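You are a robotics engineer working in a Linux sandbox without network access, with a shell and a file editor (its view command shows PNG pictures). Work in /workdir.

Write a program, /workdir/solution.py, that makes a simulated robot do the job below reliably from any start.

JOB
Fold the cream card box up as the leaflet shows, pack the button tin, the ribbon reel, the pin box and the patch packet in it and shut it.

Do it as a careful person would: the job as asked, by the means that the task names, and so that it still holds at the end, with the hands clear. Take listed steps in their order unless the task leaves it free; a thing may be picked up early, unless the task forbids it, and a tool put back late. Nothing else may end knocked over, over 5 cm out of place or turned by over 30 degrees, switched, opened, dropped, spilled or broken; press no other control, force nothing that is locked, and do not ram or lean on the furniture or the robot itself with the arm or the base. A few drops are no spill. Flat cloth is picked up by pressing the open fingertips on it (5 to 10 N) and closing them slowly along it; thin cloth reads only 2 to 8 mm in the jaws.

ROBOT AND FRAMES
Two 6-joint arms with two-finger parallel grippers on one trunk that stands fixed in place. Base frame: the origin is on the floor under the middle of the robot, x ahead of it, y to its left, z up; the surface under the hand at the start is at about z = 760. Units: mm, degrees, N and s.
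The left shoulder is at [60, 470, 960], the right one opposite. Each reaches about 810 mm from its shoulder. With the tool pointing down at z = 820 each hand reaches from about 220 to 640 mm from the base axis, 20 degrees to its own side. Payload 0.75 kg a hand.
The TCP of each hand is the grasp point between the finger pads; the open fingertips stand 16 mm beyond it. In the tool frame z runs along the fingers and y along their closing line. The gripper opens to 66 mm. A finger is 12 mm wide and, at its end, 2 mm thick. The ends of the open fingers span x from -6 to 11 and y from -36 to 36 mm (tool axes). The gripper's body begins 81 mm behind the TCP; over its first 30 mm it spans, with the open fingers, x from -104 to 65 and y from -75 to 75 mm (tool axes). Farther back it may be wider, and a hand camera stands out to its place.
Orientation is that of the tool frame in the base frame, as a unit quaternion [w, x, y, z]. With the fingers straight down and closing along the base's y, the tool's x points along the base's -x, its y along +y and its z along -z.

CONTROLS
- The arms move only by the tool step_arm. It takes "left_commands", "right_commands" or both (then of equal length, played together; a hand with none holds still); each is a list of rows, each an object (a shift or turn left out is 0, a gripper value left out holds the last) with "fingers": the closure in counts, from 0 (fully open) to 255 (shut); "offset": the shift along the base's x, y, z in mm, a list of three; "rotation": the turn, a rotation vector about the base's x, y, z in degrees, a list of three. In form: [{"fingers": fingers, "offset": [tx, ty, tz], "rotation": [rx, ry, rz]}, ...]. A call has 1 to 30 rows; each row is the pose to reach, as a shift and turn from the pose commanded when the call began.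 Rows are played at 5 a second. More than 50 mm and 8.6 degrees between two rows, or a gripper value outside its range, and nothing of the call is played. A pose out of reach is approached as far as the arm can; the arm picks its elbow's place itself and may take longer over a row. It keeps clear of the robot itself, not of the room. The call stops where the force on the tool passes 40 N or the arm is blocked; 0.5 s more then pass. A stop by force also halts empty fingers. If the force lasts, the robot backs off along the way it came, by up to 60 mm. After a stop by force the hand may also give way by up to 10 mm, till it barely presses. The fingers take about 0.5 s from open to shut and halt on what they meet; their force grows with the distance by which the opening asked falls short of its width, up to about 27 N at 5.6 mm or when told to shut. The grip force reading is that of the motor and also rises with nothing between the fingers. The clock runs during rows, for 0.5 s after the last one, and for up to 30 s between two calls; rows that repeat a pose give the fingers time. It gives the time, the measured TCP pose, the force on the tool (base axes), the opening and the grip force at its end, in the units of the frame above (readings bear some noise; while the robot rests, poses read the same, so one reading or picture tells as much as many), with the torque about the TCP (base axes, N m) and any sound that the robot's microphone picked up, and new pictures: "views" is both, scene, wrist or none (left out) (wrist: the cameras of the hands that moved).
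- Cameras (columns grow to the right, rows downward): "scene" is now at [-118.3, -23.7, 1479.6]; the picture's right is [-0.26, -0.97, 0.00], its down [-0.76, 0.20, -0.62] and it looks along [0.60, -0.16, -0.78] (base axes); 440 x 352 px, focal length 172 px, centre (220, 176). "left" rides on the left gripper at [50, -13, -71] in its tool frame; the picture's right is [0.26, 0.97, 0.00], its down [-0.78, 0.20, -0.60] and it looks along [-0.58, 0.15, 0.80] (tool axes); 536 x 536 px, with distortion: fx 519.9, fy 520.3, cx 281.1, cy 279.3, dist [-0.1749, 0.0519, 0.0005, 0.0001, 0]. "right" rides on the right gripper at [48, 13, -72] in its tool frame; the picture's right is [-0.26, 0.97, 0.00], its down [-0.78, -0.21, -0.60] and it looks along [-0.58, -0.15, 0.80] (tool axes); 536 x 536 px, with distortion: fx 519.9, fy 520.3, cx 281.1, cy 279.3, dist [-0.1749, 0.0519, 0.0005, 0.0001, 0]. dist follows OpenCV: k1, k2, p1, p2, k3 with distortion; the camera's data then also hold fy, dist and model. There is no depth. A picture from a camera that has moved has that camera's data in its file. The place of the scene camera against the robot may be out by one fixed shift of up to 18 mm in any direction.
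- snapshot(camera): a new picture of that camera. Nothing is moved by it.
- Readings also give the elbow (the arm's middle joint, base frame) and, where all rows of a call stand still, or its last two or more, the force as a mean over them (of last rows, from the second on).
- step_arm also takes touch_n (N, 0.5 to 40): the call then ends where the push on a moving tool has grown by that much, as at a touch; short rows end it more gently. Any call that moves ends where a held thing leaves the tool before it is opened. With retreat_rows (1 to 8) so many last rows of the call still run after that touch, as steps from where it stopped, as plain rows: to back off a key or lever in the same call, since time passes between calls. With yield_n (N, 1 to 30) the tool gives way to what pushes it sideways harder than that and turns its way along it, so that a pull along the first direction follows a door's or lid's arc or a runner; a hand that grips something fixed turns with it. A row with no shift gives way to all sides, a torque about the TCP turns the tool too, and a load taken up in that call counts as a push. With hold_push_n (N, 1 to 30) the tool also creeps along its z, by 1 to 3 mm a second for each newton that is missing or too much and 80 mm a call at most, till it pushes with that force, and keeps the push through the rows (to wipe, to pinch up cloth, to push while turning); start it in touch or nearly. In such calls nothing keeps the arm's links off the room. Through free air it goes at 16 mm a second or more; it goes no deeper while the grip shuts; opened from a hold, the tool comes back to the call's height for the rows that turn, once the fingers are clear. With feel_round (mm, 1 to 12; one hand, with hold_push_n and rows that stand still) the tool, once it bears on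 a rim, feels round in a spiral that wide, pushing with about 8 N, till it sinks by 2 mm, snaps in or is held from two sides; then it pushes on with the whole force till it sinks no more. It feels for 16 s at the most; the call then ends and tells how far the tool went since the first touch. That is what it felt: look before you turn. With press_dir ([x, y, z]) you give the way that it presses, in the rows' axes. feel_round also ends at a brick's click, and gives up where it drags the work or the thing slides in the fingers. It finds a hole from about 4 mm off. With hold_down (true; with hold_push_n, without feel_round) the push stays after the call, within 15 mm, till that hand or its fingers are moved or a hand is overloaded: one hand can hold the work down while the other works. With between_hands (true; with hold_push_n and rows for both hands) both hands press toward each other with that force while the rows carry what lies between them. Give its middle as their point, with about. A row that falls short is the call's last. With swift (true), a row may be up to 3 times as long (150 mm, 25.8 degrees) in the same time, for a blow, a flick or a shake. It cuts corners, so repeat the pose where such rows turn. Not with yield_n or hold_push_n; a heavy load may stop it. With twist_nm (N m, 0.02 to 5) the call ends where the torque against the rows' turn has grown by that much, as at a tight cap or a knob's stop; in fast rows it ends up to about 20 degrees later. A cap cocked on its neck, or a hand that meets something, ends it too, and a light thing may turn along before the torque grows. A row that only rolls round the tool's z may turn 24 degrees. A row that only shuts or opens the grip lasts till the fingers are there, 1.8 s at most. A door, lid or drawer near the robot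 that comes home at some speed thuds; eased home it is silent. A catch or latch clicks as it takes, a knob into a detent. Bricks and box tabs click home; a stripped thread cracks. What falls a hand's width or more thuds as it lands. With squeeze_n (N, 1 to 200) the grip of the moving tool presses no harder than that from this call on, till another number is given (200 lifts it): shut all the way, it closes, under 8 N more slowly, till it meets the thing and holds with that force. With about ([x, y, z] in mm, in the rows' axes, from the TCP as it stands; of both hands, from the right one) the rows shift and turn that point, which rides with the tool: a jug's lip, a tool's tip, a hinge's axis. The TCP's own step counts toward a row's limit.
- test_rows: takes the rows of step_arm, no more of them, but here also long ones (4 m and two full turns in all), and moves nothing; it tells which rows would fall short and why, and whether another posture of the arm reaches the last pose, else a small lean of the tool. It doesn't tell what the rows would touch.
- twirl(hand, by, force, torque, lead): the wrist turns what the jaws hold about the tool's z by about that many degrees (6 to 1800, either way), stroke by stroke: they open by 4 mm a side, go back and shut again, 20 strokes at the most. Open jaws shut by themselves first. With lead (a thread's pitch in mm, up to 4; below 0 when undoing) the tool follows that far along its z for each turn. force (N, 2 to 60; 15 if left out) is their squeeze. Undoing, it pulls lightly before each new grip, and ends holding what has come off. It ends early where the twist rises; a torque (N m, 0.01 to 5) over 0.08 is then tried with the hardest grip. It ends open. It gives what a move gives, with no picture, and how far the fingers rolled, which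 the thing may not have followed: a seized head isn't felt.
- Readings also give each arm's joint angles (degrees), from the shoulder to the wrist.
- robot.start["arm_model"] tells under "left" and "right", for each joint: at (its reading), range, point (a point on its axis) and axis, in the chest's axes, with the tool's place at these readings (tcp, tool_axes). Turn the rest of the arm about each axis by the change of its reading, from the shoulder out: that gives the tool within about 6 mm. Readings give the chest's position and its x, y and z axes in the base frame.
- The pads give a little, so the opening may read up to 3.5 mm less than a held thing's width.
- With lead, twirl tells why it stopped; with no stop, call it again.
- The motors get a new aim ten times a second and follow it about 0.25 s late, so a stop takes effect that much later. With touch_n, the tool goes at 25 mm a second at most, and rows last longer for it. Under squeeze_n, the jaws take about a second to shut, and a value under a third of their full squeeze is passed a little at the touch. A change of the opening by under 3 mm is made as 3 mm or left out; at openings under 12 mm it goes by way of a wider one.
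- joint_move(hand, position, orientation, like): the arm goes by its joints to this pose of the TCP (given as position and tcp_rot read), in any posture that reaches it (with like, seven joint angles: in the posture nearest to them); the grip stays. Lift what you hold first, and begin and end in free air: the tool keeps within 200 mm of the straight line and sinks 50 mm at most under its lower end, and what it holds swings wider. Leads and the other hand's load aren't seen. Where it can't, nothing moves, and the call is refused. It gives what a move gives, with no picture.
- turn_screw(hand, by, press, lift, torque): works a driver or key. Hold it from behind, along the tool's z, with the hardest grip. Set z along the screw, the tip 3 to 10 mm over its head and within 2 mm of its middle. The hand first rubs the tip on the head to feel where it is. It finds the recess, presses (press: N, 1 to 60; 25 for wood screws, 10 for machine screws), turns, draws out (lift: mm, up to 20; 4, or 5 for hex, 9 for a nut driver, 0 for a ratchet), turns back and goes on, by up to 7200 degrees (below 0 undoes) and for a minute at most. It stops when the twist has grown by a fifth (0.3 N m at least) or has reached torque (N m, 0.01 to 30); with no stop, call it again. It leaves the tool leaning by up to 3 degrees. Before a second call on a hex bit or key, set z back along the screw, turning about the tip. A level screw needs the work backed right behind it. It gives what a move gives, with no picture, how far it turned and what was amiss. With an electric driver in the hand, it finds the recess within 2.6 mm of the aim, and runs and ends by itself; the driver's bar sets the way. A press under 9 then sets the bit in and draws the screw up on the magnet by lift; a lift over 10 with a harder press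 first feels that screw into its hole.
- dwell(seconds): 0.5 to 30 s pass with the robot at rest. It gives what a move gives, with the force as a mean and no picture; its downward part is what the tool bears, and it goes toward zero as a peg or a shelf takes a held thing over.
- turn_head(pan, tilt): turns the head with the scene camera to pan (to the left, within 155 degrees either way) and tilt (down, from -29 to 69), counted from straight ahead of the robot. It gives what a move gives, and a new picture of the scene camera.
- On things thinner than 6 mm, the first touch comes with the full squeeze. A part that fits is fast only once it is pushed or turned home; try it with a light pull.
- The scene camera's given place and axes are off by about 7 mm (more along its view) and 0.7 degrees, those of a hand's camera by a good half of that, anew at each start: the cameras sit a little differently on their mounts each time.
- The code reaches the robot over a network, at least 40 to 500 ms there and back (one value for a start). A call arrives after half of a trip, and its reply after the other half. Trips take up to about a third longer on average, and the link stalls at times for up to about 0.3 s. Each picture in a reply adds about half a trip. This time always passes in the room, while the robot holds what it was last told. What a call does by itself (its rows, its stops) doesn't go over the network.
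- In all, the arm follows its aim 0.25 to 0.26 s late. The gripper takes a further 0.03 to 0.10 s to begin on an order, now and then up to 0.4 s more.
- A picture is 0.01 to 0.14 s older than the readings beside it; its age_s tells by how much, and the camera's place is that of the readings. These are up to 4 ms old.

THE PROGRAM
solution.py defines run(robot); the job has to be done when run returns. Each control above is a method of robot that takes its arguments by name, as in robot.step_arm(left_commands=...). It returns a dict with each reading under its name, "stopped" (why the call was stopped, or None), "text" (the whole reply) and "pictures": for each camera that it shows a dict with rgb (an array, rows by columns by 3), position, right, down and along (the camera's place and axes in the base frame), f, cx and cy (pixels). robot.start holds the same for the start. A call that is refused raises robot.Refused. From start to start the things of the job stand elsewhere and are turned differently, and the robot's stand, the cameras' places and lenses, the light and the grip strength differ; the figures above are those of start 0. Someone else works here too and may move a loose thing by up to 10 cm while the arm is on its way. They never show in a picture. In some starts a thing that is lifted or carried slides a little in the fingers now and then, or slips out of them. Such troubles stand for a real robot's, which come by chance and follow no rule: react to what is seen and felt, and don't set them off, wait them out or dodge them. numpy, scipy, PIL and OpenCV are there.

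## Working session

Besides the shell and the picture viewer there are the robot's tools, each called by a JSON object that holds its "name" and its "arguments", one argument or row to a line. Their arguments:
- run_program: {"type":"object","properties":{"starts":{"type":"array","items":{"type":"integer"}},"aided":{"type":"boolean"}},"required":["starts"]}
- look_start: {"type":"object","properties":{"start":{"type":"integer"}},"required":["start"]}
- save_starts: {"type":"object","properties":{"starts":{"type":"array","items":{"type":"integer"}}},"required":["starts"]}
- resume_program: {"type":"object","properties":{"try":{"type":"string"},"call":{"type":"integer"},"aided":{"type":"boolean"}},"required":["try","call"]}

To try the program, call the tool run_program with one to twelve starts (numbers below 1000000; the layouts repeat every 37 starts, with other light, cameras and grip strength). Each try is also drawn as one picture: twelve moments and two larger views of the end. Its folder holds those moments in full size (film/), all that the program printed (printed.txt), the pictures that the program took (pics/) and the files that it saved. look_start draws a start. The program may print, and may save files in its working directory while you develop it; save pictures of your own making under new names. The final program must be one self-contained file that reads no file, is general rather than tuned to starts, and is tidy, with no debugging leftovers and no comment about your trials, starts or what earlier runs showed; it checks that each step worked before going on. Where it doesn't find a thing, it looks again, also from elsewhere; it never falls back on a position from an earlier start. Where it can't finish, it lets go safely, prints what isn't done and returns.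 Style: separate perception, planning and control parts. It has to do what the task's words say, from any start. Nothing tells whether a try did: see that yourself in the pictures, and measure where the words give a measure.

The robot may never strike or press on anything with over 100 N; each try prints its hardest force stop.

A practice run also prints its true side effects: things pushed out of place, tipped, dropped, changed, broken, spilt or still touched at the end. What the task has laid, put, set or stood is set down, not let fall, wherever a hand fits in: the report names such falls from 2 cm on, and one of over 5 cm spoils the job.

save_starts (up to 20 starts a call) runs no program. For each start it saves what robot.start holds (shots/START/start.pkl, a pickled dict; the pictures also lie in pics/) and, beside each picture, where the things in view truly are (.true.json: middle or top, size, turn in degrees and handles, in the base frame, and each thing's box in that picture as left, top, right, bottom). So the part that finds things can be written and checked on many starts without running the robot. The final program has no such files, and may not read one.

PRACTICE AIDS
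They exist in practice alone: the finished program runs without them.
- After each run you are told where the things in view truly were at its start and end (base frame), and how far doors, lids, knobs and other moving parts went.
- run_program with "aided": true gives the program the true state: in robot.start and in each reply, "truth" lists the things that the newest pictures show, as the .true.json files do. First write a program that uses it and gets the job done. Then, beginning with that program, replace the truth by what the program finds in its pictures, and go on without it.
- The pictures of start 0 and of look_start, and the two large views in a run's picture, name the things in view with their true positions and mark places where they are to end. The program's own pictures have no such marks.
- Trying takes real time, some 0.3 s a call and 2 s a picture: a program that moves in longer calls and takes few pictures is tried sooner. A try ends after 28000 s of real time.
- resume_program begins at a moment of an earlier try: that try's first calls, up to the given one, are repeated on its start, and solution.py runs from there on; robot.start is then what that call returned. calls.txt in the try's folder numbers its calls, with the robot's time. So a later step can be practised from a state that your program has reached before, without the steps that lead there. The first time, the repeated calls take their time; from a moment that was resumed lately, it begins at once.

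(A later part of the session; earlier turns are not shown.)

```bash
cd /workdir && cat src/e_job.py dev/shim.py dev/ed.py dev/b.sh
```

```text
# ======================================================================================
# The job
# ======================================================================================

class Job:
    """The steps of the job.  Each looks, plans, acts, and looks again to see that it worked."""

    def __init__(self, robot):
        self.link = Link(robot)
        self.room = Room()
        self.right, self.left = Hand(self.link, 'right', self.room), Hand(self.link, 'left', self.room)
        self.box = self.tray = self.things = None
        self.scene_fix = np.eye(4)  # what the scene camera's given pose is out by
        self.station_x = self.station = None  # where the box is worked on

    def steps(self):
        return [('find the box and the tray', self.find_work),
                ('fold the sides up', self.fold_sides),
                ('fold the ears in', self.fold_ears),
                ('crease the inner wall', self.crease_hem),
                ('crease the front wall', self.crease_front),
                ('tuck the front wall in', self.tuck_front)]

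    # ---- looking

    def scene(self):
        view = View(self.link.picture('scene'))
        view.pose = self.scene_fix @ view.pose
        return view

    def survey(self, hand, x=0.0, y=0.0, panels=(), or_else=()):
        """Updates the box from the hand's camera, which looks at the place (x, y) of it and must see the panels.

        or_else lists other states that the box may be in.
        """
        tried, doubtful = [], [name for name in panels if self.box.doubt.get(name, 0) > 5]
        for distance in (310, 380, 330, 420, 350):
            options = viewpoints(hand.arm, self.room, self.box.point(x, y, 10), [distance])
            options = [(T, q) for T, q in options if all(abs(q - old).max() > 35 for old in tried)] or options
            if not options:
                continue
            T, q = min(options, key=lambda option: np.linalg.norm(option[1] - hand.q) + 6 * sum(
                max(0.0, slant(self.box, name, option[0] @ hand.arm.mount()) - 62) for name in doubtful))
            tried.append(q)
            hand.travel(T, OPEN, hold=1)
            view = hand.look()
            fit = max((find_box(view, box) for box in (self.box, *or_else)), key=Fit.merit)
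            if fit.sound():
                unseen = [name for name in doubtful if not fit.shows(name)]
                self.box = fit.result()
                self.box.doubt.update(dict.fromkeys(unseen, 12.0))
                if not unseen:
                    return
        raise Unfinished('the box is not seen as it should be')

    def calibrate(self, hand, targets, box_known):
        """Learns how the hand truly lies from pictures of the blank."""
        views = []
        for count in (10, 7):
            for T in calibration_tour(hand.arm, self.room, self.box, targets, hand.q, count):
                hand.travel(T, OPEN, hold=2)
                views.append(hand.look())
            self.box, agreeing = calibrate_arm(hand.arm, views, self.box, box_known)
            if agreeing >= 7:
                hand.arm.calibrated = True
                return
        raise Unfinished('the %s hand\'s camera does not make out the blank' % hand.side)

    def park(self, hand):
        side = 1 if hand.side == 'left' else -1
        hand.travel(pose(rot('z', -30 * side) @ DOWN, (340, 330 * side if side > 0 else -520, 1040)), OPEN)

    # ---- steps

    def find_work(self):
        view = View(self.link.reply['pictures']['scene'])
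        blank, tray = find_blank(view), find_tray(view)
        if blank.agreement()[0] < 0.6 or tray is None:
            self.park(self.left)
            self.link.call('turn_head', pan=-15, tilt=52)
            view = self.scene()
            blank, tray = find_blank(view), find_tray(view)
        if blank.agreement()[0] < 0.5 or tray is None:
            raise Unfinished('they are not in sight')
        self.box = blank.box()
        self.room.leaflet_x = max(self.room.leaflet_x, self.box.pose[0, 3] + 155)
        self.park(self.left)
        self.calibrate(self.right, ((0, 60), (0, -40), (0, -170)), box_known=False)
        self.scene_fix = self.box.pose @ inv(blank.box().pose)
        view.pose = self.scene_fix @ view.pose
        self.tray, self.things = find_tray(view) or tray

        # The table reaches at least as near as what lies on it, and the box's floor has to stay on the table.
        nearest = min(self.tray_corners()[:, 0].min(), self.box.point(-147, 146, 0)[0], self.box.point(-147, -146, 0)[0])
        self.station_x = float(np.clip(nearest + 110, 388, 410))

    def tray_corners(self):
        return apply(self.tray, [(x, y, 0) for x in (-95, 95) for y in (-95, 95)])

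    def shift_box(self, x, y, yaw, within=8.0, look_at=(0, 0)):
        """Brings the box to a place, by a way that keeps off the leaflet and the tray."""
        for _ in range(4):
            here = place_of(self.box.pose)
            if np.hypot(*(here[:2] - (x, y))) < within and abs(here[2] - yaw) < within / 3:
                return
            corner = (min(x, here[0]), min(y, here[1]), yaw)
            side, path = plan_shift(self.right.arm, self.box, [corner, (x, y, yaw)])
            if drag(self.right, path):
                self.box.pose = on_table(x, y, yaw)
                self.box.expect(side, max(84.0, self.box.angles[side]), 4.0)
            self.survey(self.right, *look_at)
        raise Unfinished('the box does not go where it is drawn')

    def crease(self, name, goal, enough, look_at, depth=None, outside=0.0, strokes=7):
        """Bends a crease toward the goal, stroke by stroke, until it stays at enough."""
        self.survey(self.right, *look_at)
        for _ in range(strokes):
            if self.box.angles[name] >= enough:
                return
            if self.station is not None:
                self.shift_box(*self.station, within=16, look_at=look_at)
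            start = max(0.0, self.box.angles[name])
            crease = plan_crease(self.right.arm, self.box, name)
            reached = bend(self.right, crease, start, goal, depth if depth and start < 8 else crease.depth(start),
                           outside)
            self.box.expect(name, max(start, rest_angle(reached)), 15.0)
            for far in beyond(name)[1:]:
                if 'ear' in far and reached > 125:  # the flat wall beside it may have pressed it back
                    self.box.expect(far, -18 if reached > 155 else self.box.angles[far], 12.0)
            self.survey(self.right, *look_at, panels=[name])
        if self.box.angles[name] < enough - 8:
            raise Unfinished('the %s springs back' % name.rstrip('+-'))

    def fold_sides(self):
        self.crease('side-', 162, 76, (-50, 20))
        self.station = (self.station_x, min(-245.0, self.tray_corners()[:, 1].min() - 230), 0.0)
        self.shift_box(*self.station, look_at=(0, 60))
        self.park(self.right)
        self.calibrate(self.left, ((0, 90), (0, 170)), box_known=True)
        self.park(self.left)
        self.crease('side+', 162, 76, (50, 20))

    def fold_ears(self):
        for sx, sy in ((1, -1), (1, 1), (-1, 1), (-1, -1)):
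            name, side = signed('front ear' if sy > 0 else 'back ear', sx), signed('side', sx)
            for _ in range(3):
                self.shift_box(*self.station, within=20)
                sweep_ear(self.right, plan_ear(self.right.arm, self.box, sx, sy))
                self.box.expect(name, 72, 14.0)
                self.box.expect(side, min(self.box.angles[side], 74), 6.0)
                self.survey(self.right, 40 * sx, 50 * sy, panels=[name])
                if self.box.angles[name] > 62:
                    break
            else:
                raise Unfinished('an ear springs back')

    def crease_hem(self):
        self.crease('inner', 165, 82, (0, 110))

    def crease_front(self):
        self.room.height = 125.0
        self.crease('front', 84, 33, (0, 80), depth=5.5, outside=16, strokes=4)

    def tuck_front(self):
        self.station = (self.station_x, min(-238.0, self.tray_corners()[:, 1].min() - 105), 0.0)
        for _ in range(3):
            self.shift_box(*self.station, look_at=(0, 60))
            for sx in (1, -1):
                if self.box.angles[signed('side', sx)] < 80:  # a pinch stands it up again
                    drag(self.right, plan_shift(self.right.arm, self.box, [place_of(self.box.pose)], [sx])[1])
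                    self.box.expect(signed('side', sx), 84, 6.0)
                    self.survey(self.right, 0, 60)
            inward, tuck = -self.box.pose[:3, 1], plan_tuck(self.box)
            lift, lay = plan_wall(self.left.arm, self.box, [T for T, _ in tuck[::3]])
            anchor = tip_pose(self.box.facing(np.eye(3)), self.box.point(30, -30, CARD))
            self.right.travel(self.right.over(anchor), OPEN)
            self.right.stand(anchor, 20)
            raise_wall(self.left, lift, lay, inward)
            self.right.rise()
            swing_down(self.right, tuck)
            clicked = press_top(self.left, plan_press(self.left.arm, self.box, tuck[-1][0], self.left.q),
                                self.right, inward)
            self.park(self.left)
            sprung = self.box.but({'side+': 82, 'side-': 82, 'front ear+': 80, 'front ear-': 80, 'inner': 80}, 6.0)
            sprung.expect('front', 40, 15.0)
            self.box, other = (self.box.but(TUCKED), sprung)[::1 if clicked else -1]
            self.survey(self.right, 0, 40, or_else=[other])
            if self.box.angles['front'] > 78:
                return
        raise Unfinished('its tabs do not stay in their slots')

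    def finish(self):
        pass


def run(robot):
    job = Job(robot)
    steps = job.steps()
    try:
        while steps:
            steps[0][1]()
            steps.pop(0)
    except (Unfinished, robot.Refused) as reason:
        print('Not done: %s (%s).' % ('; '.join(text for text, _ in steps), reason))
    job.finish()


# ---------------------------------------------------------------- dev shim
import pickle, os, traceback, copy
np.set_printoptions(precision=1,suppress=True,linewidth=200)
LOG=open('log.txt','w'); NS=[0]; ANG={}; JOB=[None]; TRUE={}; OPT={}
def log(*a): print(*a,file=LOG,flush=True)
SHORT={'left side':'side+','right side':'side-','left front ear':'front ear+','right front ear':'front ear-','left back ear':'back ear+','right back ear':'back ear-','front wall':'front','wall top':'top','inner wall':'inner','back wall':'back','lid':'lid','left lid wing':'wing+','right lid wing':'wing-','lid flap':'flap'}
ABBR=lambda k:k.replace('front ear','fe').replace('back ear','be').replace('side','s').replace('wing','w')
def absorb(r):
    for t in r.get('truth',[]):
        n=SHORT.get(t['name'].replace('cream card box ',''))
        if n: ANG[n]=t['now']
        if t['name']=='cream card box': TRUE['box']=on_table(*t['centre'][:2],t['yaw']-180); TRUE['tilt']=t['tilt']; TRUE['z']=t['centre'][2]
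        if t['name'] in THINGS: TRUE[t['name']]=t
def vec(v,f='%.1f'): return '['+' '.join(f%x for x in v)+']'
def angs(keys=None): return ' '.join('%s=%.0f'%(ABBR(k),v) for k,v in ANG.items() if abs(v)>.5 and (keys is None or k in keys))
_call=Link.call
def call(self,control,**a):
    r=_call(self,control,**a); absorb(r)
    if r.get('stopped') and 'held thing' not in r['stopped']: log('  STOP',r['stopped'][11:30],re.sub('.*limit','',r['stopped'])[:170])
    for l in re.findall('heard.*',r['text']): log('  SOUND',l[:60])
    for l in re.findall('.*out of reach.*',r['text'])[:1]: log('  SHORT',l[:6],l[55:170])
    return r
Link.call=call
def now(): return JOB[0].link.reply['time_s']
_look=Hand.look; LAST={}
def look(self):
    v=_look(self); NS[0]+=1; j=JOB[0]; LAST['view']=v
    cv2.imwrite('v%03d.png'%NS[0],v.rgb[:,:,::-1]); w=copy.copy(v); w.rgb=w.shade=None; w.free=np.packbits(v.free)
    pickle.dump(dict(view=vars(w),side=self.side,prior=(j.box.pose,dict(j.box.angles),dict(j.box.doubt)),true=(TRUE.get('box'),dict(ANG)),things={k:TRUE.get(k) for k in THINGS},gap=self.opening(),offsets=self.arm.offsets),open('v%03d.pkl'%NS[0],'wb'))
    return v
Hand.look=look
_result=Fit.result
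def result(self): LAST['fit']=self; return _result(self)
Fit.result=result
_survey=Job.survey
def survey(self,hand,*a,**k):
    n=NS[0]
    try: _survey(self,hand,*a,**k)
    finally:
        b=self.box; f=LAST.get('fit'); e=place_of(b.pose)-place_of(TRUE['box']) if 'box' in TRUE else place_of(b.pose)
        log(' t%.0f %s v%d%s'%(now(),hand.side[0],NS[0],'(x%d)'%(NS[0]-n) if NS[0]-n>1 else ''),vec(place_of(b.pose),'%.0f'),vec(e,'%.0f'),f and '%.2f/%.0f'%f.agreement(),' '.join('%s=%.0f(%+.0f %.1f)'%(ABBR(k),ANG.get(k,0),b.angles[k]-ANG.get(k,0),f.agreement(k)[0] if f else 0) for k in HINGES if abs(b.angles[k]-ANG.get(k,0))>3.5 or k in k_panels(a,k0)) if (k0:=k) is not None else '')
def k_panels(a,k): return k.get('panels',a[2] if len(a)>2 else ())
Job.survey=survey
_cal=Job.calibrate
def calibrate(self,hand,*a,**k):
    _cal(self,hand,*a,**k); log(' t%.0f cal'%now(),hand.side,vec(hand.arm.offsets[:12]),vec(place_of(self.box.pose)-place_of(TRUE.get('box',np.eye(4)))))
Job.calibrate=calibrate
_bend=bend
def bend(hand,c,start,goal,depth,*a):
    r=_bend(hand,c,start,goal,depth,*a); log('  bend %.0f->%.0f d%.0f lean %d'%(start,r,depth,c.lean)); return r
def note(hand,tag,keys=None,cams=()):
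    for c in cams:
        im=hand.link.picture(c)['rgb']; NS[0]+=1; cv2.imwrite('d%03d_%s_%s.jpg'%(NS[0],tag,c),(255*(im[:,:,::-1]/255.)**.6).astype(np.uint8))
    B=JOB[0].box.pose; C=inv(B)@hand.now(); g=hand.opening()
    log('  ',tag,hand.side[0],vec(apply(C,TIP-[0,g/2,0]),'%.0f'),vec(apply(C,TIP+[0,g/2,0]),'%.0f'),'F',vec(hand.force(),'%.0f'),'g%.1f/%.0f'%(g,hand.reading('grasp_force')),vec(place_of(inv(B)@TRUE['box']),'%.0f') if 'box' in TRUE else '',angs(keys or OPT.get('keys')))
_follow=Hand.follow
def follow(self,path,*a,**k):
    r=_follow(self,path,*a,**k)
    if OPT.get('trace') and (self.push.any() or OPT['trace']>1): note(self,'p%.0f'%self.push[2])
    return r
Hand.follow=follow
_servo=Hand.servo
def servo(self,*a,**k):
    t=OPT.pop('trace',0); r=_servo(self,*a,**k); OPT['trace']=t
    if t: note(self,'s%.0f'%np.linalg.norm(self.error()),cams=OPT.get('cams',()))
    return r
Hand.servo=servo
def plain(o):
    if type(o).__name__ in ('Hand','Arm','Box','Room'): return (type(o).__name__,{k:plain(v) for k,v in vars(o).items() if k!='link'},'obj')
    return o
def unplain(o,link):
    if isinstance(o,tuple) and len(o)==3 and isinstance(o[2],str) and o[2]=='obj':
        x=object.__new__(globals()[o[0]])
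        if o[0]=='Hand': x.__init__(link,o[1]['side'],None)
        vars(x).update({k:unplain(v,link) for k,v in o[1].items()}); return x
    return o
def checkpoint(tag):
    j=JOB[0]; t=j.link.call('dwell',seconds=.5)['time_s']
    pickle.dump(dict(tag=tag,t=t,n=NS[0],ANG=ANG,TRUE=TRUE,job={k:plain(v) for k,v in vars(j).items() if k!='link'}),open('ck_%s.pkl'%tag,'wb')); log('CK',tag,t,angs())
def run(robot):
    job=JOB[0]=Job(robot); absorb(robot.start); steps=[s for _,s in job.steps()]; names=[s.__name__ for s in steps]; first=0
    if robot.start['time_s']>0:
        import glob
        for f in sorted(glob.glob('/workdir/runs/*/ck_*.pkl'),reverse=True):
            d=pickle.load(open(f,'rb'))
            if isinstance(d,dict) and abs(d['t']-robot.start['time_s'])<.051 and np.linalg.norm(forward('right',d['job']['right'][1]['q'])[:3,3]-robot.start['right_position'])<25: break
        else: raise SystemExit('no checkpoint')
        vars(job).update({k:unplain(v,job.link) for k,v in d['job'].items()}); ANG.update(d['ANG']); TRUE.update(d['TRUE']); NS[0]=d['n']; job.left.room=job.right.room=job.room; job.link.hands=[job.left,job.right]; log('RESUME',f)
        first=names.index(d['tag'])+1 if d['tag'] in names else len(names); OPT['from']=d['tag']
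    try:
        if 'setup' in globals(): setup(job)
        for s in steps[first:]:
            if OPT.get('before')==s.__name__: break
            s(); checkpoint(s.__name__)
        if 'extra' in globals(): extra(job)
    except Exception as e:
        log('FAIL',repr(e),[(f.name,f.lineno) for f in traceback.extract_tb(e.__traceback__)][1:]); print('FAIL',e)
    if 'extra' not in globals(): job.finish()
    log('END',now(),angs())
def sub(f,a,b,n=1):
    f='/workdir/'+(f if '/' in f else 'src/'+[x for x in __import__('os').listdir('/workdir/src') if x.startswith(f)][0]); s=open(f).read()
    assert s.count(a)>=1,('missing',a[:60]); assert n==0 or s.count(a)==n,('count',s.count(a),a[:60]); open(f,'w').write(s.replace(a,b))
def cut(f,a,b,new):
    f='/workdir/'+(f if '/' in f else 'src/'+[x for x in __import__('os').listdir('/workdir/src') if x.startswith(f)][0]); s=open(f).read()
    i=s.index(a); j=s.index(b,i+1) if b else len(s); open(f,'w').write(s[:i]+new+s[j:])
#!/bin/bash
cd /workdir; cat src/[a-e]_*.py dev/shim.py "$@" > solution.py; python3 -m py_compile solution.py
```

```bash
cd /workdir && cat src/a_geometry.py
```

```text
"""Folds the cream card box up, packs the four things from the tray in it and shuts it.

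The file has five parts: geometry and models, perception, planning, control, and the job itself.
Poses are 4 x 4 matrices in the base frame; lengths are in mm, angles in degrees, forces in N.
"""
import itertools
import re

import cv2
import numpy as np
from scipy.optimize import least_squares
from scipy.spatial.transform import Rotation

TABLE = 760.0


class Unfinished(Exception):
    """A step of the job could not be brought about."""


# ======================================================================================
# Geometry
# ======================================================================================

def unit(v):
    v = np.asarray(v, float)
    return v / np.linalg.norm(v)


def heading(angle):
    return np.array([np.cos(np.radians(angle)), np.sin(np.radians(angle))])


def bearing(v):
    return float(np.degrees(np.arctan2(v[1], v[0])))


def wrap(angle, period=360.0):
    return (angle + period / 2) % period - period / 2


def rot(axis, angle):
    x, y, z = np.eye(3)['xyz'.index(axis)] if isinstance(axis, str) else unit(axis)
    cos, sin = heading(angle)
    K = np.array([[0, -z, y], [z, 0, -x], [-y, x, 0]])
    return np.eye(3) + sin * K + (1 - cos) * K @ K


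def rotvec(R):
    return Rotation.from_matrix(R).as_rotvec(degrees=True)


def from_rotvec(v):
    size = np.linalg.norm(v)
    return rot(v, size) if size > 1e-12 else np.eye(3)


def ortho(R):
    u, _, vt = np.linalg.svd(R)
    return u @ vt


def pose(R, p):
    T = np.eye(4)
    T[:3, :3] = R
    T[:3, 3] = p
    return T


def shift(x, y, z):
    return pose(np.eye(3), (x, y, z))


def inv(T):
    return pose(T[:3, :3].T, -T[:3, :3].T @ T[:3, 3])


def apply(T, points):
    return np.asarray(points, float) @ T[:3, :3].T + T[:3, 3]


def turn_about(axis, point, angle):
    R = rot(axis, angle)
    return pose(R, point - R @ np.asarray(point, float))


def twist(x, about=np.zeros(3)):
    """The small motion x = (rotation vector, shift), turning about a point."""
    R = from_rotvec(x[:3])
    return pose(R, about - R @ about + x[3:6])


def apart(A, B):
    """Distance and angle between two poses."""
    return np.linalg.norm(B[:3, 3] - A[:3, 3]), np.linalg.norm(rotvec(B[:3, :3] @ A[:3, :3].T))


def blend(A, B, t):
    R = from_rotvec(t * rotvec(B[:3, :3] @ A[:3, :3].T)) @ A[:3, :3]
    return pose(R, A[:3, 3] + t * (B[:3, 3] - A[:3, 3]))


def above(T, height):
    return shift(0, 0, height) @ T


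def drawn_back(T, length):
    return T @ shift(0, 0, -length)


def on_table(x, y, yaw):
    return pose(rot('z', yaw), (x, y, TABLE))


def place_of(T):
    return np.array([T[0, 3], T[1, 3], bearing(T[:2, 0])])


def inside(polygon, x, y):
    within = np.zeros(np.shape(x), bool)
    for (x0, y0), (x1, y1) in zip(polygon, polygon[1:] + polygon[:1]):
        if y0 != y1:
            within ^= ((y0 > y) != (y1 > y)) & (x < x0 + (y - y0) * (x1 - x0) / (y1 - y0))
    return within


# ======================================================================================
# Model of the arms
# ======================================================================================

DOWN = np.diag([-1.0, 1.0, -1.0])
TIP = np.array([2.9, 0.0, 16.7])  # midway between the fingertips, in the tool frame
OPEN = 66.0
SHOULDER = {'left': np.array([60.0, 470.0, 960.0]), 'right': np.array([60.0, -470.0, 960.0])}
AXES = 'zyyzyz'
LINKS = ((0, 0, 0), (59.5, 0, 300), (0, 0, 200), (0, 0, 100), (0, 0, 104.8), (0, 0, 95.1))
MASSES = ((1, (20, 0, 200), 0.8), (2, (0, 0, 100), 0.33), (3, (0, 0, 60), 0.4),
          (4, (0, 0, 45), 0.12), (5, (-15, 0, 15), 0.75))
# Joint ranges, narrowed so as to keep off the stretched elbow and the straight wrist.
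RANGES = np.array([[-170, 170], [-100, 66], [24, 168], [-168, 168], [19, 121], [-168, 168]], float)
SAG = np.array([0.14, 0.14, 0.13, 0.3, 0.28, 0.3])  # degrees per N m of weight
COMPLIANCE = np.array([0.2, 0.18, 0.2, 0.4, 0.4, 0.5])  # degrees per N m of push
MOUNT = {
    'right': pose(ortho(np.array([[-0.2565, 0.9665, 0], [-0.776, -0.206, -0.596], [-0.576, -0.153, 0.803]]).T),
                  (48.6, 13.3, -73.4)),
    'left': pose(ortho(np.array([[0.2565, 0.9665, 0], [-0.776, 0.206, -0.596], [-0.576, 0.153, 0.803]]).T),
                 (48.8, -13.2, -72.4))}


def joint_frames(side, q):
    """The frames of the six joints, and that of the tool."""
    T = shift(*SHOULDER[side])
    chain = []
    for axis, angle, link in zip(AXES, q, LINKS):
        T = T @ pose(rot(axis, angle), (0, 0, 0))
        chain.append(T)
        T = T @ shift(*link)
    return chain + [T]


def forward(side, q):
    return joint_frames(side, q)[-1]


def inverse(side, T):
    """Joint angles for a tool pose with the elbow up, or None out of reach."""
    wrist = T[:3, 3] - 199.9 * T[:3, 2] - SHOULDER[side]
    upper, fore, crook = np.hypot(59.5, 300), 300.0, bearing((300, 59.5))
    cos = (wrist @ wrist - upper ** 2 - fore ** 2) / (2 * upper * fore)
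    if abs(cos) > 1:
        return None
    bend = np.degrees(np.arccos(cos))
    q1 = bearing(wrist)
    q2 = bearing((wrist[2], np.hypot(*wrist[:2]))) - bearing((upper, 0) + fore * heading(bend)) - crook
    q3 = bend + crook
    M = (rot('z', q1) @ rot('y', q2 + q3)).T @ T[:3, :3]
    q5 = np.degrees(np.arccos(np.clip(M[2, 2], -1, 1)))
    return np.array([q1, q2, q3, bearing(M[:2, 2]), q5, bearing((-M[2, 0], M[2, 1]))])


def torques(chain, point, force, joints=6):
    """What a force at a point asks of the first joints, in N m."""
    result = np.zeros(6)
    for j, frame in enumerate(chain[:joints]):
        result[j] = frame[:3, 'xyz'.index(AXES[j])] @ np.cross(point - frame[:3, 3], force) / 1000
    return result


def weight_torques(chain):
    return sum(torques(chain, apply(chain[k], centre), (0, 0, -9.81 * mass), k + 1) for k, centre, mass in MASSES)


def finger_points(sign, gap):
    """Points on the edges of one finger, in the tool frame."""
    return np.array([(x, sign * (gap / 2 + y), TIP[2] - h) for h in np.linspace(0, 62, 12)
                     for x, y in ((-2 - 0.41 * h, 0.12 * h), (7.8 + 0.41 * h, 0.12 * h),
                                  (7.8 + 0.25 * h, 1.3 + 0.43 * h), (-2 - 0.25 * h, 1.3 + 0.43 * h))])


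def tip_pose(R, point, y=0.0, x=0.0):
    """The tool pose that has the place (x, y) in the plane of the fingertips at a point."""
    return pose(R, np.asarray(point, float) - R @ (TIP + (x, y, 0)))


class Arm:
    """An arm's true geometry: offsets of its six joints, of its camera's mount and of its foot."""

    def __init__(self, side):
        self.side = side
        self.offsets = np.zeros(18)
        self.calibrated = False

    def foot(self):
        return twist(self.offsets[12:], SHOULDER[self.side])

    def mount(self):
        return MOUNT[self.side] @ twist(self.offsets[6:12])

    def tool(self, q):
        return self.foot() @ forward(self.side, q + self.offsets[:6])

    def camera(self, q):
        return self.tool(q) @ self.mount()

    def joints(self, T):
        q = inverse(self.side, inv(self.foot()) @ T)
        return None if q is None else q - self.offsets[:6]

    def ease(self, *path):
        """How many degrees the joints keep inside their ranges along a path; negative if it can't be done."""
        Q = [self.joints(T) for T in path]
        if any(q is None for q in Q):
            return -999.0
        Q = np.array(Q)
        if len(Q) > 1 and np.abs(np.diff(Q, axis=0)).max() > 150:
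            return -500.0
        return float(min((Q - RANGES[:, 0]).min(), (RANGES[:, 1] - Q).min()))


# ======================================================================================
# Model of the box
# ======================================================================================
# Box frame: origin under the middle of the floor, y toward the front wall, z up.
# '+' names the panels on the side of +x, which lies away from the robot.

CARD = 3.0


def mirrored(points):
    return [(-x, y) for x, y in points][::-1]


def symmetric(points):
    return points + mirrored(points)


SIDE = [(96.5, -88.4), (147.3, -88.4), (147.3, 88.4), (96.5, 88.4)]
FRONT_EAR = [(99.6, 88.4), (145.6, 88.4), (145.6, 127.5), (135.4, 148), (99.6, 148)]
BACK_EAR = [(99.6, -146), (135.4, -146), (145.6, -126.7), (145.6, -88.4), (99.6, -88.4)]
WING = [(91.5, -309.4), (135.1, -291.8), (135, -195.4), (127.5, -180), (118.5, -166), (109, -156),
        (100, -150), (91.5, -148.5)]
SLOT = [(35, 82.6), (35, 87), (71.2, 87), (71.2, 82.6)]
# name: parent, middle of the crease, direction away from the parent, outline in the flat blank
PANELS = {
    'floor': (None, None, None, symmetric([(96.5, -91.5), (96.5, 91.5)])),
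    'side+': ('floor', (96.5, 0), (1, 0), SIDE),
    'side-': ('floor', (-96.5, 0), (-1, 0), mirrored(SIDE)),
    'front ear+': ('side+', (122, 88.4), (0, 1), FRONT_EAR),
    'front ear-': ('side-', (-122, 88.4), (0, 1), mirrored(FRONT_EAR)),
    'back ear+': ('side+', (122, -88.4), (0, -1), BACK_EAR),
    'back ear-': ('side-', (-122, -88.4), (0, -1), mirrored(BACK_EAR)),
    'front': ('floor', (0, 91.5), (0, 1), symmetric([(97.5, 91.5), (97.5, 142.6)])),
    'top': ('front', (0, 142.6), (0, 1), symmetric([(94, 142.6), (94, 149.3)])),
    'inner': ('top', (0, 149.3), (0, 1),
              symmetric([(94, 149.3), (91.6, 198.4), (71, 198.4), (69, 201.3), (38, 201.3), (36, 198.4)])),
    'back': ('floor', (0, -91.5), (0, -1), symmetric([(96.5, -142.7), (96.5, -91.5)])),
    'lid': ('back', (0, -142.7), (0, -1), symmetric([(92.9, -316), (92.9, -142.7)])),
    'wing+': ('lid', (91.5, -230), (1, 0), WING),
    'wing-': ('lid', (-91.5, -230), (-1, 0), mirrored(WING)),
    'flap': ('lid', (0, -316), (0, -1), symmetric([(75.1, -358.6), (87.5, -316)]))}
NAMES = list(PANELS)
TUCKED = {'side+': 89.0, 'side-': 89.0, 'front ear+': 89.6, 'front ear-': 89.6, 'front': 89.5, 'top': 84.0, 'inner': 95.0}
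HINGES = NAMES[1:]


def signed(name, sign):
    return name + ('+' if sign > 0 else '-')


def panel_frames(angles):
    """For each panel, the motion that takes it from the flat blank to its folded place."""
    frames = {'floor': np.eye(4)}
    for name in HINGES:
        parent, (x, y), (dx, dy), _ = PANELS[name]
        angle = angles.get(name, 0.0)
        frames[name] = frames[parent] @ turn_about((dy, -dx, 0), (x, y, CARD / 2), angle) if angle else frames[parent]
    return frames


def rest_angle(reached):
    """Where a crease springs back to from the farthest angle that it was bent to."""
    return max(0.0, 0.6 * (reached - 14))


class Box:
    """What is known of the box: its pose, the angles of its creases, and how far each is in doubt."""

    def __init__(self, T, angles=None, doubt=None):
        self.pose = T
        self.angles = {**dict.fromkeys(HINGES, 0.0), **(angles or {})}
        self.doubt = dict(doubt or {})

    def expect(self, name, angle, doubt=8.0):
        self.angles[name] = float(angle)
        self.doubt[name] = doubt

    def but(self, angles, doubt=0.0):
        """The same box with some creases at other angles."""
        return Box(self.pose, {**self.angles, **angles}, {**self.doubt, **dict.fromkeys(angles, doubt)})

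    def point(self, x, y, z):
        return apply(self.pose, (x, y, z))

    def facing(self, R):
        """A tool orientation that is given in the box's axes, counted from straight down."""
        return self.pose[:3, :3] @ R @ DOWN
```

```bash
cd /workdir && cat src/b_perception.py
```

```text
# ======================================================================================
# Perception
# ======================================================================================

class View:
    """A picture with its camera's model and pose, and a mask of what the fingers leave free."""

    def __init__(self, picture, T=None):
        self.rgb = np.ascontiguousarray(picture['rgb'])
        self.height, self.width = self.rgb.shape[:2]
        self.focal = np.array([picture['f'], picture.get('fy', picture['f'])])
        self.centre = np.array([picture['cx'], picture['cy']])
        self.dist = np.array(picture.get('dist', np.zeros(5)), float)
        axes = np.array([picture['right'], picture['down'], picture['along']], float).T
        self.pose = pose(ortho(axes), picture['position']) if T is None else T
        self.shade = np.log(self.rgb.astype(np.float32) @ np.float32([0.15, 0.35, 0.5]) + 10)
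        self.free = np.zeros((self.height, self.width), np.uint8)
        self.free[3:-3, 3:-3] = 1
        self.gradients = {}
        self.joints = None

    def mask_fingers(self, mount, gap, margin):
        for sign in (1, -1):
            points = apply(inv(mount), finger_points(sign, gap))
            outline = np.clip(self.pixels(points[points[:, 2] > 3]), -3000, 3000).astype(np.int32)
            hidden = cv2.fillConvexPoly(np.zeros_like(self.free), cv2.convexHull(outline), 1)
            self.free[cv2.dilate(hidden, np.ones((2 * margin + 1,) * 2, np.uint8)) > 0] = 0

    def pixels(self, X):
        """Projects points that are given in the camera's frame."""
        depth = np.maximum(X[..., 2], 1.0)
        x, y = X[..., 0] / depth, X[..., 1] / depth
        k1, k2, p1, p2, _ = self.dist
        r2 = np.minimum(x * x + y * y, 1.2)
        k = 1 + k1 * r2 + k2 * r2 * r2
        bent = [x * k + 2 * p1 * x * y + p2 * (r2 + 2 * x * x), y * k + p1 * (r2 + 2 * y * y) + 2 * p2 * x * y]
        return np.stack(bent, -1) * self.focal + self.centre

    def project(self, points):
        return self.pixels(apply(inv(self.pose), points))

    def shows(self, uv):
        u = np.clip(np.rint(uv[..., 0]), 0, self.width - 1).astype(int)
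        v = np.clip(np.rint(uv[..., 1]), 0, self.height - 1).astype(int)
        return self.free[v, u] > 0

    def darkening(self, uv, normals, blur):
        """How much darker the picture gets across the normals."""
        if blur not in self.gradients:
            soft = cv2.GaussianBlur(self.shade, (0, 0), blur)
            slopes = [cv2.Sobel(soft, cv2.CV_32F, 1, 0), cv2.Sobel(soft, cv2.CV_32F, 0, 1)]
            self.gradients[blur] = np.dstack(slopes) * (-blur * 2.5 / 8)
        uv = uv.astype(np.float32)
        return (cv2.remap(self.gradients[blur], uv[..., 0], uv[..., 1], cv2.INTER_LINEAR) * normals).sum(-1)


def outline_samples(step=5.0):
    """Rows of (panel, x, y, outward x, outward y, panel across a crease or -1, panel across a slit or -1)."""
    def panel_at(point, among):
        return next((NAMES.index(other) for other in among if inside(PANELS[other][3], *point)), -1)

    rows = []
    for index, name in enumerate(NAMES):
        others = [other for other in NAMES if other != name]
        joined = [other for other in others if name == PANELS[other][0] or other == PANELS[name][0]]
        for polygon in [PANELS[name][3]] + ([SLOT, mirrored(SLOT)] if name == 'floor' else []):
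            corners = np.array(polygon, float)
            for a, b in zip(corners, np.roll(corners, -1, 0)):
                count = int(np.linalg.norm(b - a) / step + 0.2)
                out = unit((b - a)[::-1] * (1, -1))
                for t in (np.arange(count) + 0.5) / max(count, 1):
                    p = a + t * (b - a)
                    rows.append((index, *p, *out, panel_at(p + 0.5 * out, joined), panel_at(p + 4.2 * out, NAMES)))
    return np.array(rows, float)


SAMPLES = outline_samples()


class Edges:
    """The edges of the box that a camera should see: points on the panels, and their places in the picture."""

    def __init__(self, view, box, camera=None, among=NAMES):
        camera = view.pose if camera is None else camera
        frames = panel_frames(box.angles)
        stack = np.array([frames[name] for name in NAMES])
        eye = apply(inv(box.pose), camera[:3, 3])
        eyes = np.array([apply(inv(frame), eye) for frame in stack])

        if box.angles['top'] + box.angles['inner'] > 170:  # the inner wall covers them
            among = [name for name in among if 'front ear' not in name]
        rows = SAMPLES[np.isin(SAMPLES[:, 0], [NAMES.index(name) for name in among])]
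        panel, joined, beside = rows[:, [0, 5, 6]].astype(int).T
        upper = eyes[panel, 2] > CARD / 2
        bend = np.degrees(np.arccos(np.clip((stack[panel, :3, 2] * stack[joined, :3, 2]).sum(1), -1, 1)))
        crease = joined >= 0
        inset = np.where(crease & upper, CARD / 2 * np.tan(np.radians(np.minimum(bend, 120) / 2)), 0)
        points = np.c_[rows[:, 1:3] - inset[:, None] * rows[:, 3:5], upper * CARD]
        outward = np.c_[rows[:, 3:5], np.zeros(len(rows))]
        sight = eyes[panel] - points
        sight /= np.linalg.norm(sight, axis=1, keepdims=True)
        cut_shows = ~crease & ((sight * outward).sum(1) > 0.15)
        level = stack[panel, 2, 2] > 0.97
        keep = np.where(crease, (bend > 35) & (abs(sight[:, 2]) > 0.2), cut_shows | (abs(sight[:, 2]) > 0.1))

        # Where the cut face of a raised panel shows, it is a dark band with a second border.
        band = cut_shows & ~level & ((sight * outward).sum(1) > 0.5)
        pick = np.r_[np.flatnonzero(keep), np.flatnonzero(band)]
        second = np.arange(len(pick)) >= keep.sum()
        self.panel, self.points = panel[pick], points[pick]
        self.points[second, 2] = CARD - self.points[second, 2]
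        across = np.c_[np.zeros((len(pick), 2)), np.where(upper[pick] ^ second, -1.0, 1.0)]
        away = np.where(cut_shows[pick, None], across, outward[pick])
        self.darker = ~crease[pick] & ~second & (level | cut_shows)[pick]
        self.crowded = (beside[pick] >= 0) & ~crease[pick] & level[pick] & (stack[beside[pick], 2, 2] > 0.97)
        self.weight = np.where(crease[pick], 0.5, 1.0)

        to_camera = inv(camera) @ box.pose
        placed = self.placed(box.angles)
        self.uv = view.pixels(apply(to_camera, placed))
        step = [view.pixels(apply(to_camera, placed + np.einsum('nij,nj->ni', stack[self.panel, :3, :3], d))) - self.uv
                for d in (np.cross((0, 0, 1), outward[pick]), away)]
        self.normals = step[0][:, ::-1] * (1, -1) / (np.linalg.norm(step[0], axis=1, keepdims=True) + 1e-9)
        self.normals *= np.sign((self.normals * step[1]).sum(1) + 1e-12)[:, None]
        unhidden = apply(to_camera, placed)[:, 2] > 30
        for index, name in enumerate(NAMES):
            ray = apply(inv(stack[index]), placed) - eyes[index]
            for face in (0.3, CARD - 0.3):
                t = (face - eyes[index, 2]) / np.where(abs(ray[:, 2]) < 1e-6, 1e-6, ray[:, 2])
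                before = (t > 0) & ((1 - t) * np.linalg.norm(ray, axis=1) > 3.5) & (self.panel != index)
                if before.any():
                    hit = eyes[index] + t[:, None] * ray
                    unhidden &= ~(before & inside(PANELS[name][3], hit[:, 0], hit[:, 1]))
        self.select(unhidden)

    def select(self, mask):
        for key, value in vars(self).items():
            setattr(self, key, value[mask])
        return self

    def swing_with(self, name):
        """Which points lie far enough beyond a crease to tell its angle."""
        _, middle, outward, _ = PANELS[name]
        hanging = np.isin(self.panel, [NAMES.index(far) for far in beyond(name)])
        return hanging & ((self.points[:, :2] - middle) @ outward > 18)

    def placed(self, angles):
        """The points in the box's frame."""
        frames = panel_frames(angles)
        stack = np.array([frames[name] for name in NAMES])[self.panel]
        return np.einsum('nij,nj->ni', stack[:, :3, :3], self.points) + stack[:, :3, 3]

    def strength(self, view, uv, blur):
        """Contrast of each edge at the places uv (trials, edges, 2)."""
        step = view.darkening(uv, self.normals, blur)
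        return np.where(self.darker, step, 0.8 * abs(step))

    def match(self, view, reach):
        """Keeps the edges that are found within reach pixels, and notes where."""
        steps = np.arange(-reach, reach + 0.01, 0.5)
        s = self.strength(view, self.uv + steps[:, None, None] * self.normals, 1.0).T
        merit = np.sqrt(np.clip(s, 0, None)) * np.exp(-0.5 * (steps / (0.8 * reach)) ** 2)
        merit[:, 1:-1] *= (s[:, 1:-1] >= s[:, :-2]) & (s[:, 1:-1] > s[:, 2:])
        merit[:, [0, -1]] = 0
        k, n = np.clip(merit.argmax(1), 1, len(steps) - 2), np.arange(len(s))
        a, b, c = s[n, k - 1], s[n, k], s[n, k + 1]
        self.offset = steps[k] + 0.25 * (a - c) / np.minimum(a - 2 * b + c, -1e-6)
        self.found = self.uv + self.offset[:, None] * self.normals
        self.weight = self.weight * np.clip(b / 0.1, 0, 1)
        return self.select((merit[n, k] > 0) & (b > 0.04))

    def misfit(self, view, to_camera, angles):
        uv = view.pixels(apply(to_camera, self.placed(angles)))
        return ((uv - self.found) * self.normals).sum(1) * self.weight


def beyond(name):
    """A panel and all that hang on it."""
    return [name] + [far for other in HINGES if PANELS[other][0] == name for far in beyond(other)]


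def search_place(view, box, reach, turn, step, blur):
    """The shift and turn on the table, about the box's supposed pose, that fits the picture best."""
    loose = [far for name, doubt in box.doubt.items() if doubt > 5 for far in beyond(name)]
    grid = np.arange(-reach, reach + 0.1, step)
    shifts = np.stack(np.meshgrid(grid, grid, [0.0]), -1).reshape(-1, 1, 3)
    to_camera = inv(view.pose)
    best = (-np.inf, box.pose)
    for angle in np.arange(-turn, turn + 0.01, step / 3):
        trial = Box(box.pose @ turn_about('z', (0, -40, 0), angle), box.angles)
        edges = Edges(view, trial, among=[name for name in NAMES if name not in loose])
        edges.select(~edges.crowded)
        if len(edges.uv) < 10:
            continue
        edges.select(slice(None, None, 1 + len(edges.uv) // 200))
        uv = view.pixels(apply(to_camera @ trial.pose, edges.placed(box.angles)) + shifts @ to_camera[:3, :3].T)
        contrast = np.clip(edges.strength(view, uv, blur), -0.1, 0.25) - 0.02
        score = (contrast * edges.weight * view.shows(uv)).mean(1)
        if score.max() > best[0]:
            best = (score.max(), shift(*shifts[score.argmax(), 0]) @ trial.pose)
    return best[1]


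def search_angle(view, box, camera, name):
    """The angle of one crease that fits the picture best; the expected one is favoured a little."""
    loose = [far for other in beyond(name)[1:] if box.doubt.get(other, 0) > 5 for far in beyond(other)]
    among = [far for far in beyond(name) if far not in loose]
    trials = np.arange(-42.0 if 'ear' in name else -3.0, 110.0, 1.5)
    trials = trials[abs(trials - np.clip(box.angles[name], 0, 100)) < 3.2 * box.doubt[name]] if 'ear' not in name else trials
    scores = -np.minimum(0.1 * ((trials - box.angles[name]) / box.doubt[name]) ** 2, 1.0)
    for k, angle in enumerate(trials):
        edges = Edges(view, Box(box.pose, {**box.angles, name: angle}), camera, among)
        edges.select(view.shows(edges.uv) & ~edges.crowded & edges.swing_with(name))
        if len(edges.uv):
            scores[k] += (np.clip(edges.strength(view, edges.uv[None], 1.3), -0.03, 0.15) - 0.06)[0] @ edges.weight
    return float(trials[np.argmax(scores)])


class Fit:
    """Fits the box's pose and doubtful angles to one picture.  play: how far the camera may be off (degrees, mm)."""

    def __init__(self, view, box, play=(0.3, 1.0), reach=10.0):
        self.view, self.prior, self.play = view, box, np.repeat(play, 3)
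        self.free = [name for name in HINGES if box.doubt.get(name, 0) > 0]
        self.x = np.r_[place_of(box.pose), np.zeros(6), [box.angles[name] for name in self.free]]
        self.expected = self.x.copy()
        self.spread = np.r_[30, 30, 8, self.play, [box.doubt[name] for name in self.free]]
        self.error = self.spread
        loose = [name for name in self.free if box.doubt[name] > 5]
        firm = [name for name in NAMES if not any(name in beyond(other) for other in loose)]
        for share in (1.0, 0.6, 0.4):
            self.refine(max(2.5, share * reach), firm)
        for name in loose:
            self.x[9 + self.free.index(name)] = search_angle(view, self.box(), self.camera(), name)
        for pixels in (4.0, 2.5, 2.0):
            self.refine(pixels, NAMES)
        self.due, self.edges = self.visible(NAMES), self.visible(NAMES)
        if len(self.edges.uv):
            self.edges.match(view, 2.0).select(abs(self.edges.offset) < 1.2)

    def box(self, x=None):
        x = self.x if x is None else x
        return Box(on_table(*x[:3]), {**self.prior.angles, **dict(zip(self.free, x[9:]))}, self.prior.doubt)

    def camera(self, x=None):
        return self.view.pose @ twist((self.x if x is None else x)[3:9], np.array([0, 0, -100.0]))

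    def visible(self, among):
        edges = Edges(self.view, self.box(), self.camera(), among)
        return edges.select(self.view.shows(edges.uv))

    def refine(self, reach, among):
        edges = self.visible(among)
        if reach > 5:
            edges.select(~edges.crowded)
        if len(edges.uv) < 8 or len(edges.match(self.view, reach).uv) < 8:
            return

        def residuals(x):
            box = self.box(x)
            misfit = edges.misfit(self.view, inv(self.camera(x)) @ box.pose, box.angles) / (reach / 3)
            return np.r_[np.sign(misfit) * np.sqrt(np.log1p(misfit ** 2)), (x - self.expected) / self.spread]

        solution = least_squares(residuals, self.x, x_scale=self.spread, max_nfev=12)
        self.x = solution.x
        self.error = np.sqrt(np.diag(np.linalg.inv(solution.jac.T @ solution.jac)))

    def agreement(self, name=None):
        """The share of the edges, or of those that tell one angle, that the picture bears out, and their number."""
        met, due = [edges.weight @ (~edges.crowded & (edges.swing_with(name) if name else True))
                    for edges in (self.edges, self.due)]
        return met / max(due, 1.0), due

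    def merit(self):
        share, due = self.agreement()
        return (share - 0.35) * due

    def sound(self):
        """Whether the picture settles the box's pose."""
        share, due = self.agreement()
        return share > 0.56 and due > 50 and self.error[:2].max() < 3.0 and self.error[2] < 0.8

    def shows(self, name):
        share, due = self.agreement(name)
        return share > 0.55 and due > 6

    def result(self):
        box = self.box()
        for name, error in zip(self.free, self.error[9:]):
            box.doubt[name] = float(np.clip(3 * error, 2.0, max(2.0, self.prior.doubt[name])))
        return box


def find_box(view, box):
    """The box near where it was, or farther off if that fits the picture clearly better."""
    def fit_within(reach, turn, step):
        guess = Box(search_place(view, box, reach, turn, step, step), box.angles, box.doubt)
        return Fit(view, guess, reach=2.5 * step)

    fit = fit_within(9, 2, 3.0)
    for search in ((36, 9, 4.0), (114, 48, 6.0)):
        if fit.agreement()[0] < 0.78 or not fit.sound():
            wide = fit_within(*search)
            fit = wide if wide.merit() > 1.1 * fit.merit() + 3 else fit

    # Creases that the picture does not bear out may have been knocked, so they are sought anew.
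    amiss = [name for name in fit.free if fit.agreement(name)[0] < 0.5 and fit.agreement(name)[1] > 6]
    if amiss:
        doubt = {name: 7.0 for near in amiss for name in beyond(near) if name in fit.free and name != 'top'}
        found = fit.box()
        anew = Fit(view, Box(found.pose, {**found.angles, **{name: box.angles[name] for name in doubt}},
                             {**box.doubt, **doubt}), reach=6.0)
        fit = anew if anew.merit() > fit.merit() + 2 else fit
    return fit


def find_blank(view):
    """The flat blank in a picture of the whole table."""
    best = None
    for y in (-130, -280, -430):
        guess = Box(search_place(view, Box(on_table(430, y, 0)), 130, 30, 7.5, 1.0))
        fit = Fit(view, guess, reach=2.5)
        if best is None or fit.merit() > best.merit():
            best = fit
    return best


OFFSET_SPREAD = np.array([1.5, 0.5, 0.5, 3, 1.5, 3, 0.4, 0.4, 0.4, 3, 3, 6, 0.3, 0.3, 0.3, 1, 1, 1])


def adjust_arm(arm, fits, box, box_known):
    """Sets the arm's offsets, and the box's pose unless it is known, so that the fitted pictures agree."""
    start = place_of(box.pose)
    points = [fit.edges.placed(box.angles) for fit in fits]

    def misfits(x):
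        arm.offsets = x[:18]
        for fit, placed in zip(fits, points):
            to_camera = inv(arm.camera(fit.view.joints)) @ on_table(*x[18:])
            yield ((fit.view.pixels(apply(to_camera, placed)) - fit.edges.found) * fit.edges.normals).sum(1)

    def residuals(x):
        priors = [x[:18] / OFFSET_SPREAD, (x[18:] - start) / ((0.01,) * 3 if box_known else (30, 30, 5))]
        return np.concatenate(priors + [misfit * 10 / np.sqrt(len(misfit)) for misfit in misfits(x)])

    x = least_squares(residuals, np.r_[arm.offsets, start], x_scale=np.r_[OFFSET_SPREAD, 3, 3, 1]).x
    return Box(on_table(*x[18:]), box.angles, box.doubt), [np.sqrt(np.mean(misfit ** 2)) for misfit in misfits(x)]


def fit_blank(arm, view, box, rough):
    """The blank in a picture by a camera whose pose is roughly or fairly well known; None if unclear."""
    view.pose = arm.camera(view.joints)
    search = (72, 10, 4.0, 4.0) if rough else (15, 3, 3.0, 3.0)
    fit = Fit(view, Box(search_place(view, box, *search), box.angles), play=(3.0, 10.0) if rough else (1.0, 4.0))
    share, due = fit.agreement()
    return fit if share > (0.7 if any(box.angles.values()) else 0.85) and due > 70 else None


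def calibrate_arm(arm, views, box, box_known):
    """Learns an arm's offsets from pictures of the blank.  Gives the box, and how many pictures agree."""
    fits = []
    for rough in (True, False, False):
        fits = [fit for fit in (fit_blank(arm, view, box, rough) for view in views) if fit]
        while fits:
            box, errors = adjust_arm(arm, fits, box, box_known)
            if max(errors) < 1.8:
                break
            fits.pop(int(np.argmax(errors)))
    return box, len(fits)


# name: hue in degrees, size (across, along, height), whether it is round
THINGS = {'ribbon reel': (355, (50, 50, 20), True), 'pin box': (50, (36, 52, 18), False),
          'patch packet': (130, (42, 56, 20), False), 'button tin': (225, (49, 49, 20), True)}


def colour_map(rgb, hue):
    """How strongly each pixel has that hue."""
    h, s, v = np.moveaxis(cv2.cvtColor(rgb.astype(np.float32) / 255, cv2.COLOR_RGB2HSV), -1, 0)
    width = 12 if 30 < hue < 70 else 18 if hue > 300 else 40
    return np.exp(-(wrap(h - hue) / width) ** 2) * np.clip((s - 0.15) / 0.35, 0, 1) * np.clip(v / 0.08, 0, 1)


def plan_view(view, centre, half, step, height):
    """The picture redrawn as a map of the level plane at that height, with the x and y of its pixels."""
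    x, y = np.meshgrid(*[c + np.arange(-half, half + step, step) for c in centre[:2]], indexing='ij')
    uv = view.project(np.dstack([x, y, np.full_like(x, height)])).astype(np.float32)
    return cv2.remap(view.rgb, uv[..., 0], uv[..., 1], cv2.INTER_LINEAR), view.shows(uv), x, y


def patch_map(view, name, centre, half):
    """How well a patch of a thing's colour and size stands out, at each x and y about a centre."""
    step = 3.0
    rgb, shown, x, y = plan_view(view, centre, half + 60, step, TABLE + 18)
    radius = step * np.hypot(*np.mgrid[-20:21, -20:21])
    core, ring = radius < 27, (radius > 35) & (radius < 58)
    score = cv2.filter2D(colour_map(rgb, THINGS[name][0]) * shown, -1, core / core.sum() - 2.5 * ring / ring.sum())
    return [a[20:-20, 20:-20] for a in (score, x, y)]


def find_tray(view):
    """The tray's pose and the rough places of the things, from the square in which they lie on it."""
    maps = {name: patch_map(view, name, (410, 100), 260) for name in THINGS}
    _, x, y = maps['pin box']
    wide = {name: cv2.dilate(np.minimum(maps[name][0], 0.3), np.ones((5, 5))) for name in THINGS}
    best = (-np.inf,)
    for yaw in range(0, 90, 6):
        steps = [np.rint(61 / 3 * heading(yaw + 45 + 90 * k)).astype(int) for k in range(4)]
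        rolled = {(name, k): np.roll(wide[name], -steps[k], (0, 1)) for name in THINGS for k in range(4)}
        for order in itertools.permutations(range(4)):
            score = sum(rolled[pair] for pair in zip(THINGS, order))[21:-21, 21:-21]
            if score.max() > best[0]:
                best = (score.max(), np.add(np.unravel_index(score.argmax(), score.shape), 21), steps, order)
    merit, middle, steps, order = best
    places = {}
    for name, k in zip(THINGS, order):
        i, j = middle + steps[k]
        near = np.where(np.hypot(x - x[i, j], y - y[i, j]) < 16, maps[name][0], -9)
        places[name] = np.array([x.flat[near.argmax()], y.flat[near.argmax()]])
    centre = np.mean(list(places.values()), 0)
    yaw = bearing(sum(heading(4 * bearing(p - centre) - 180) for p in places.values())) / 4
    return (on_table(*centre, yaw), places) if merit > 0.4 else None
```

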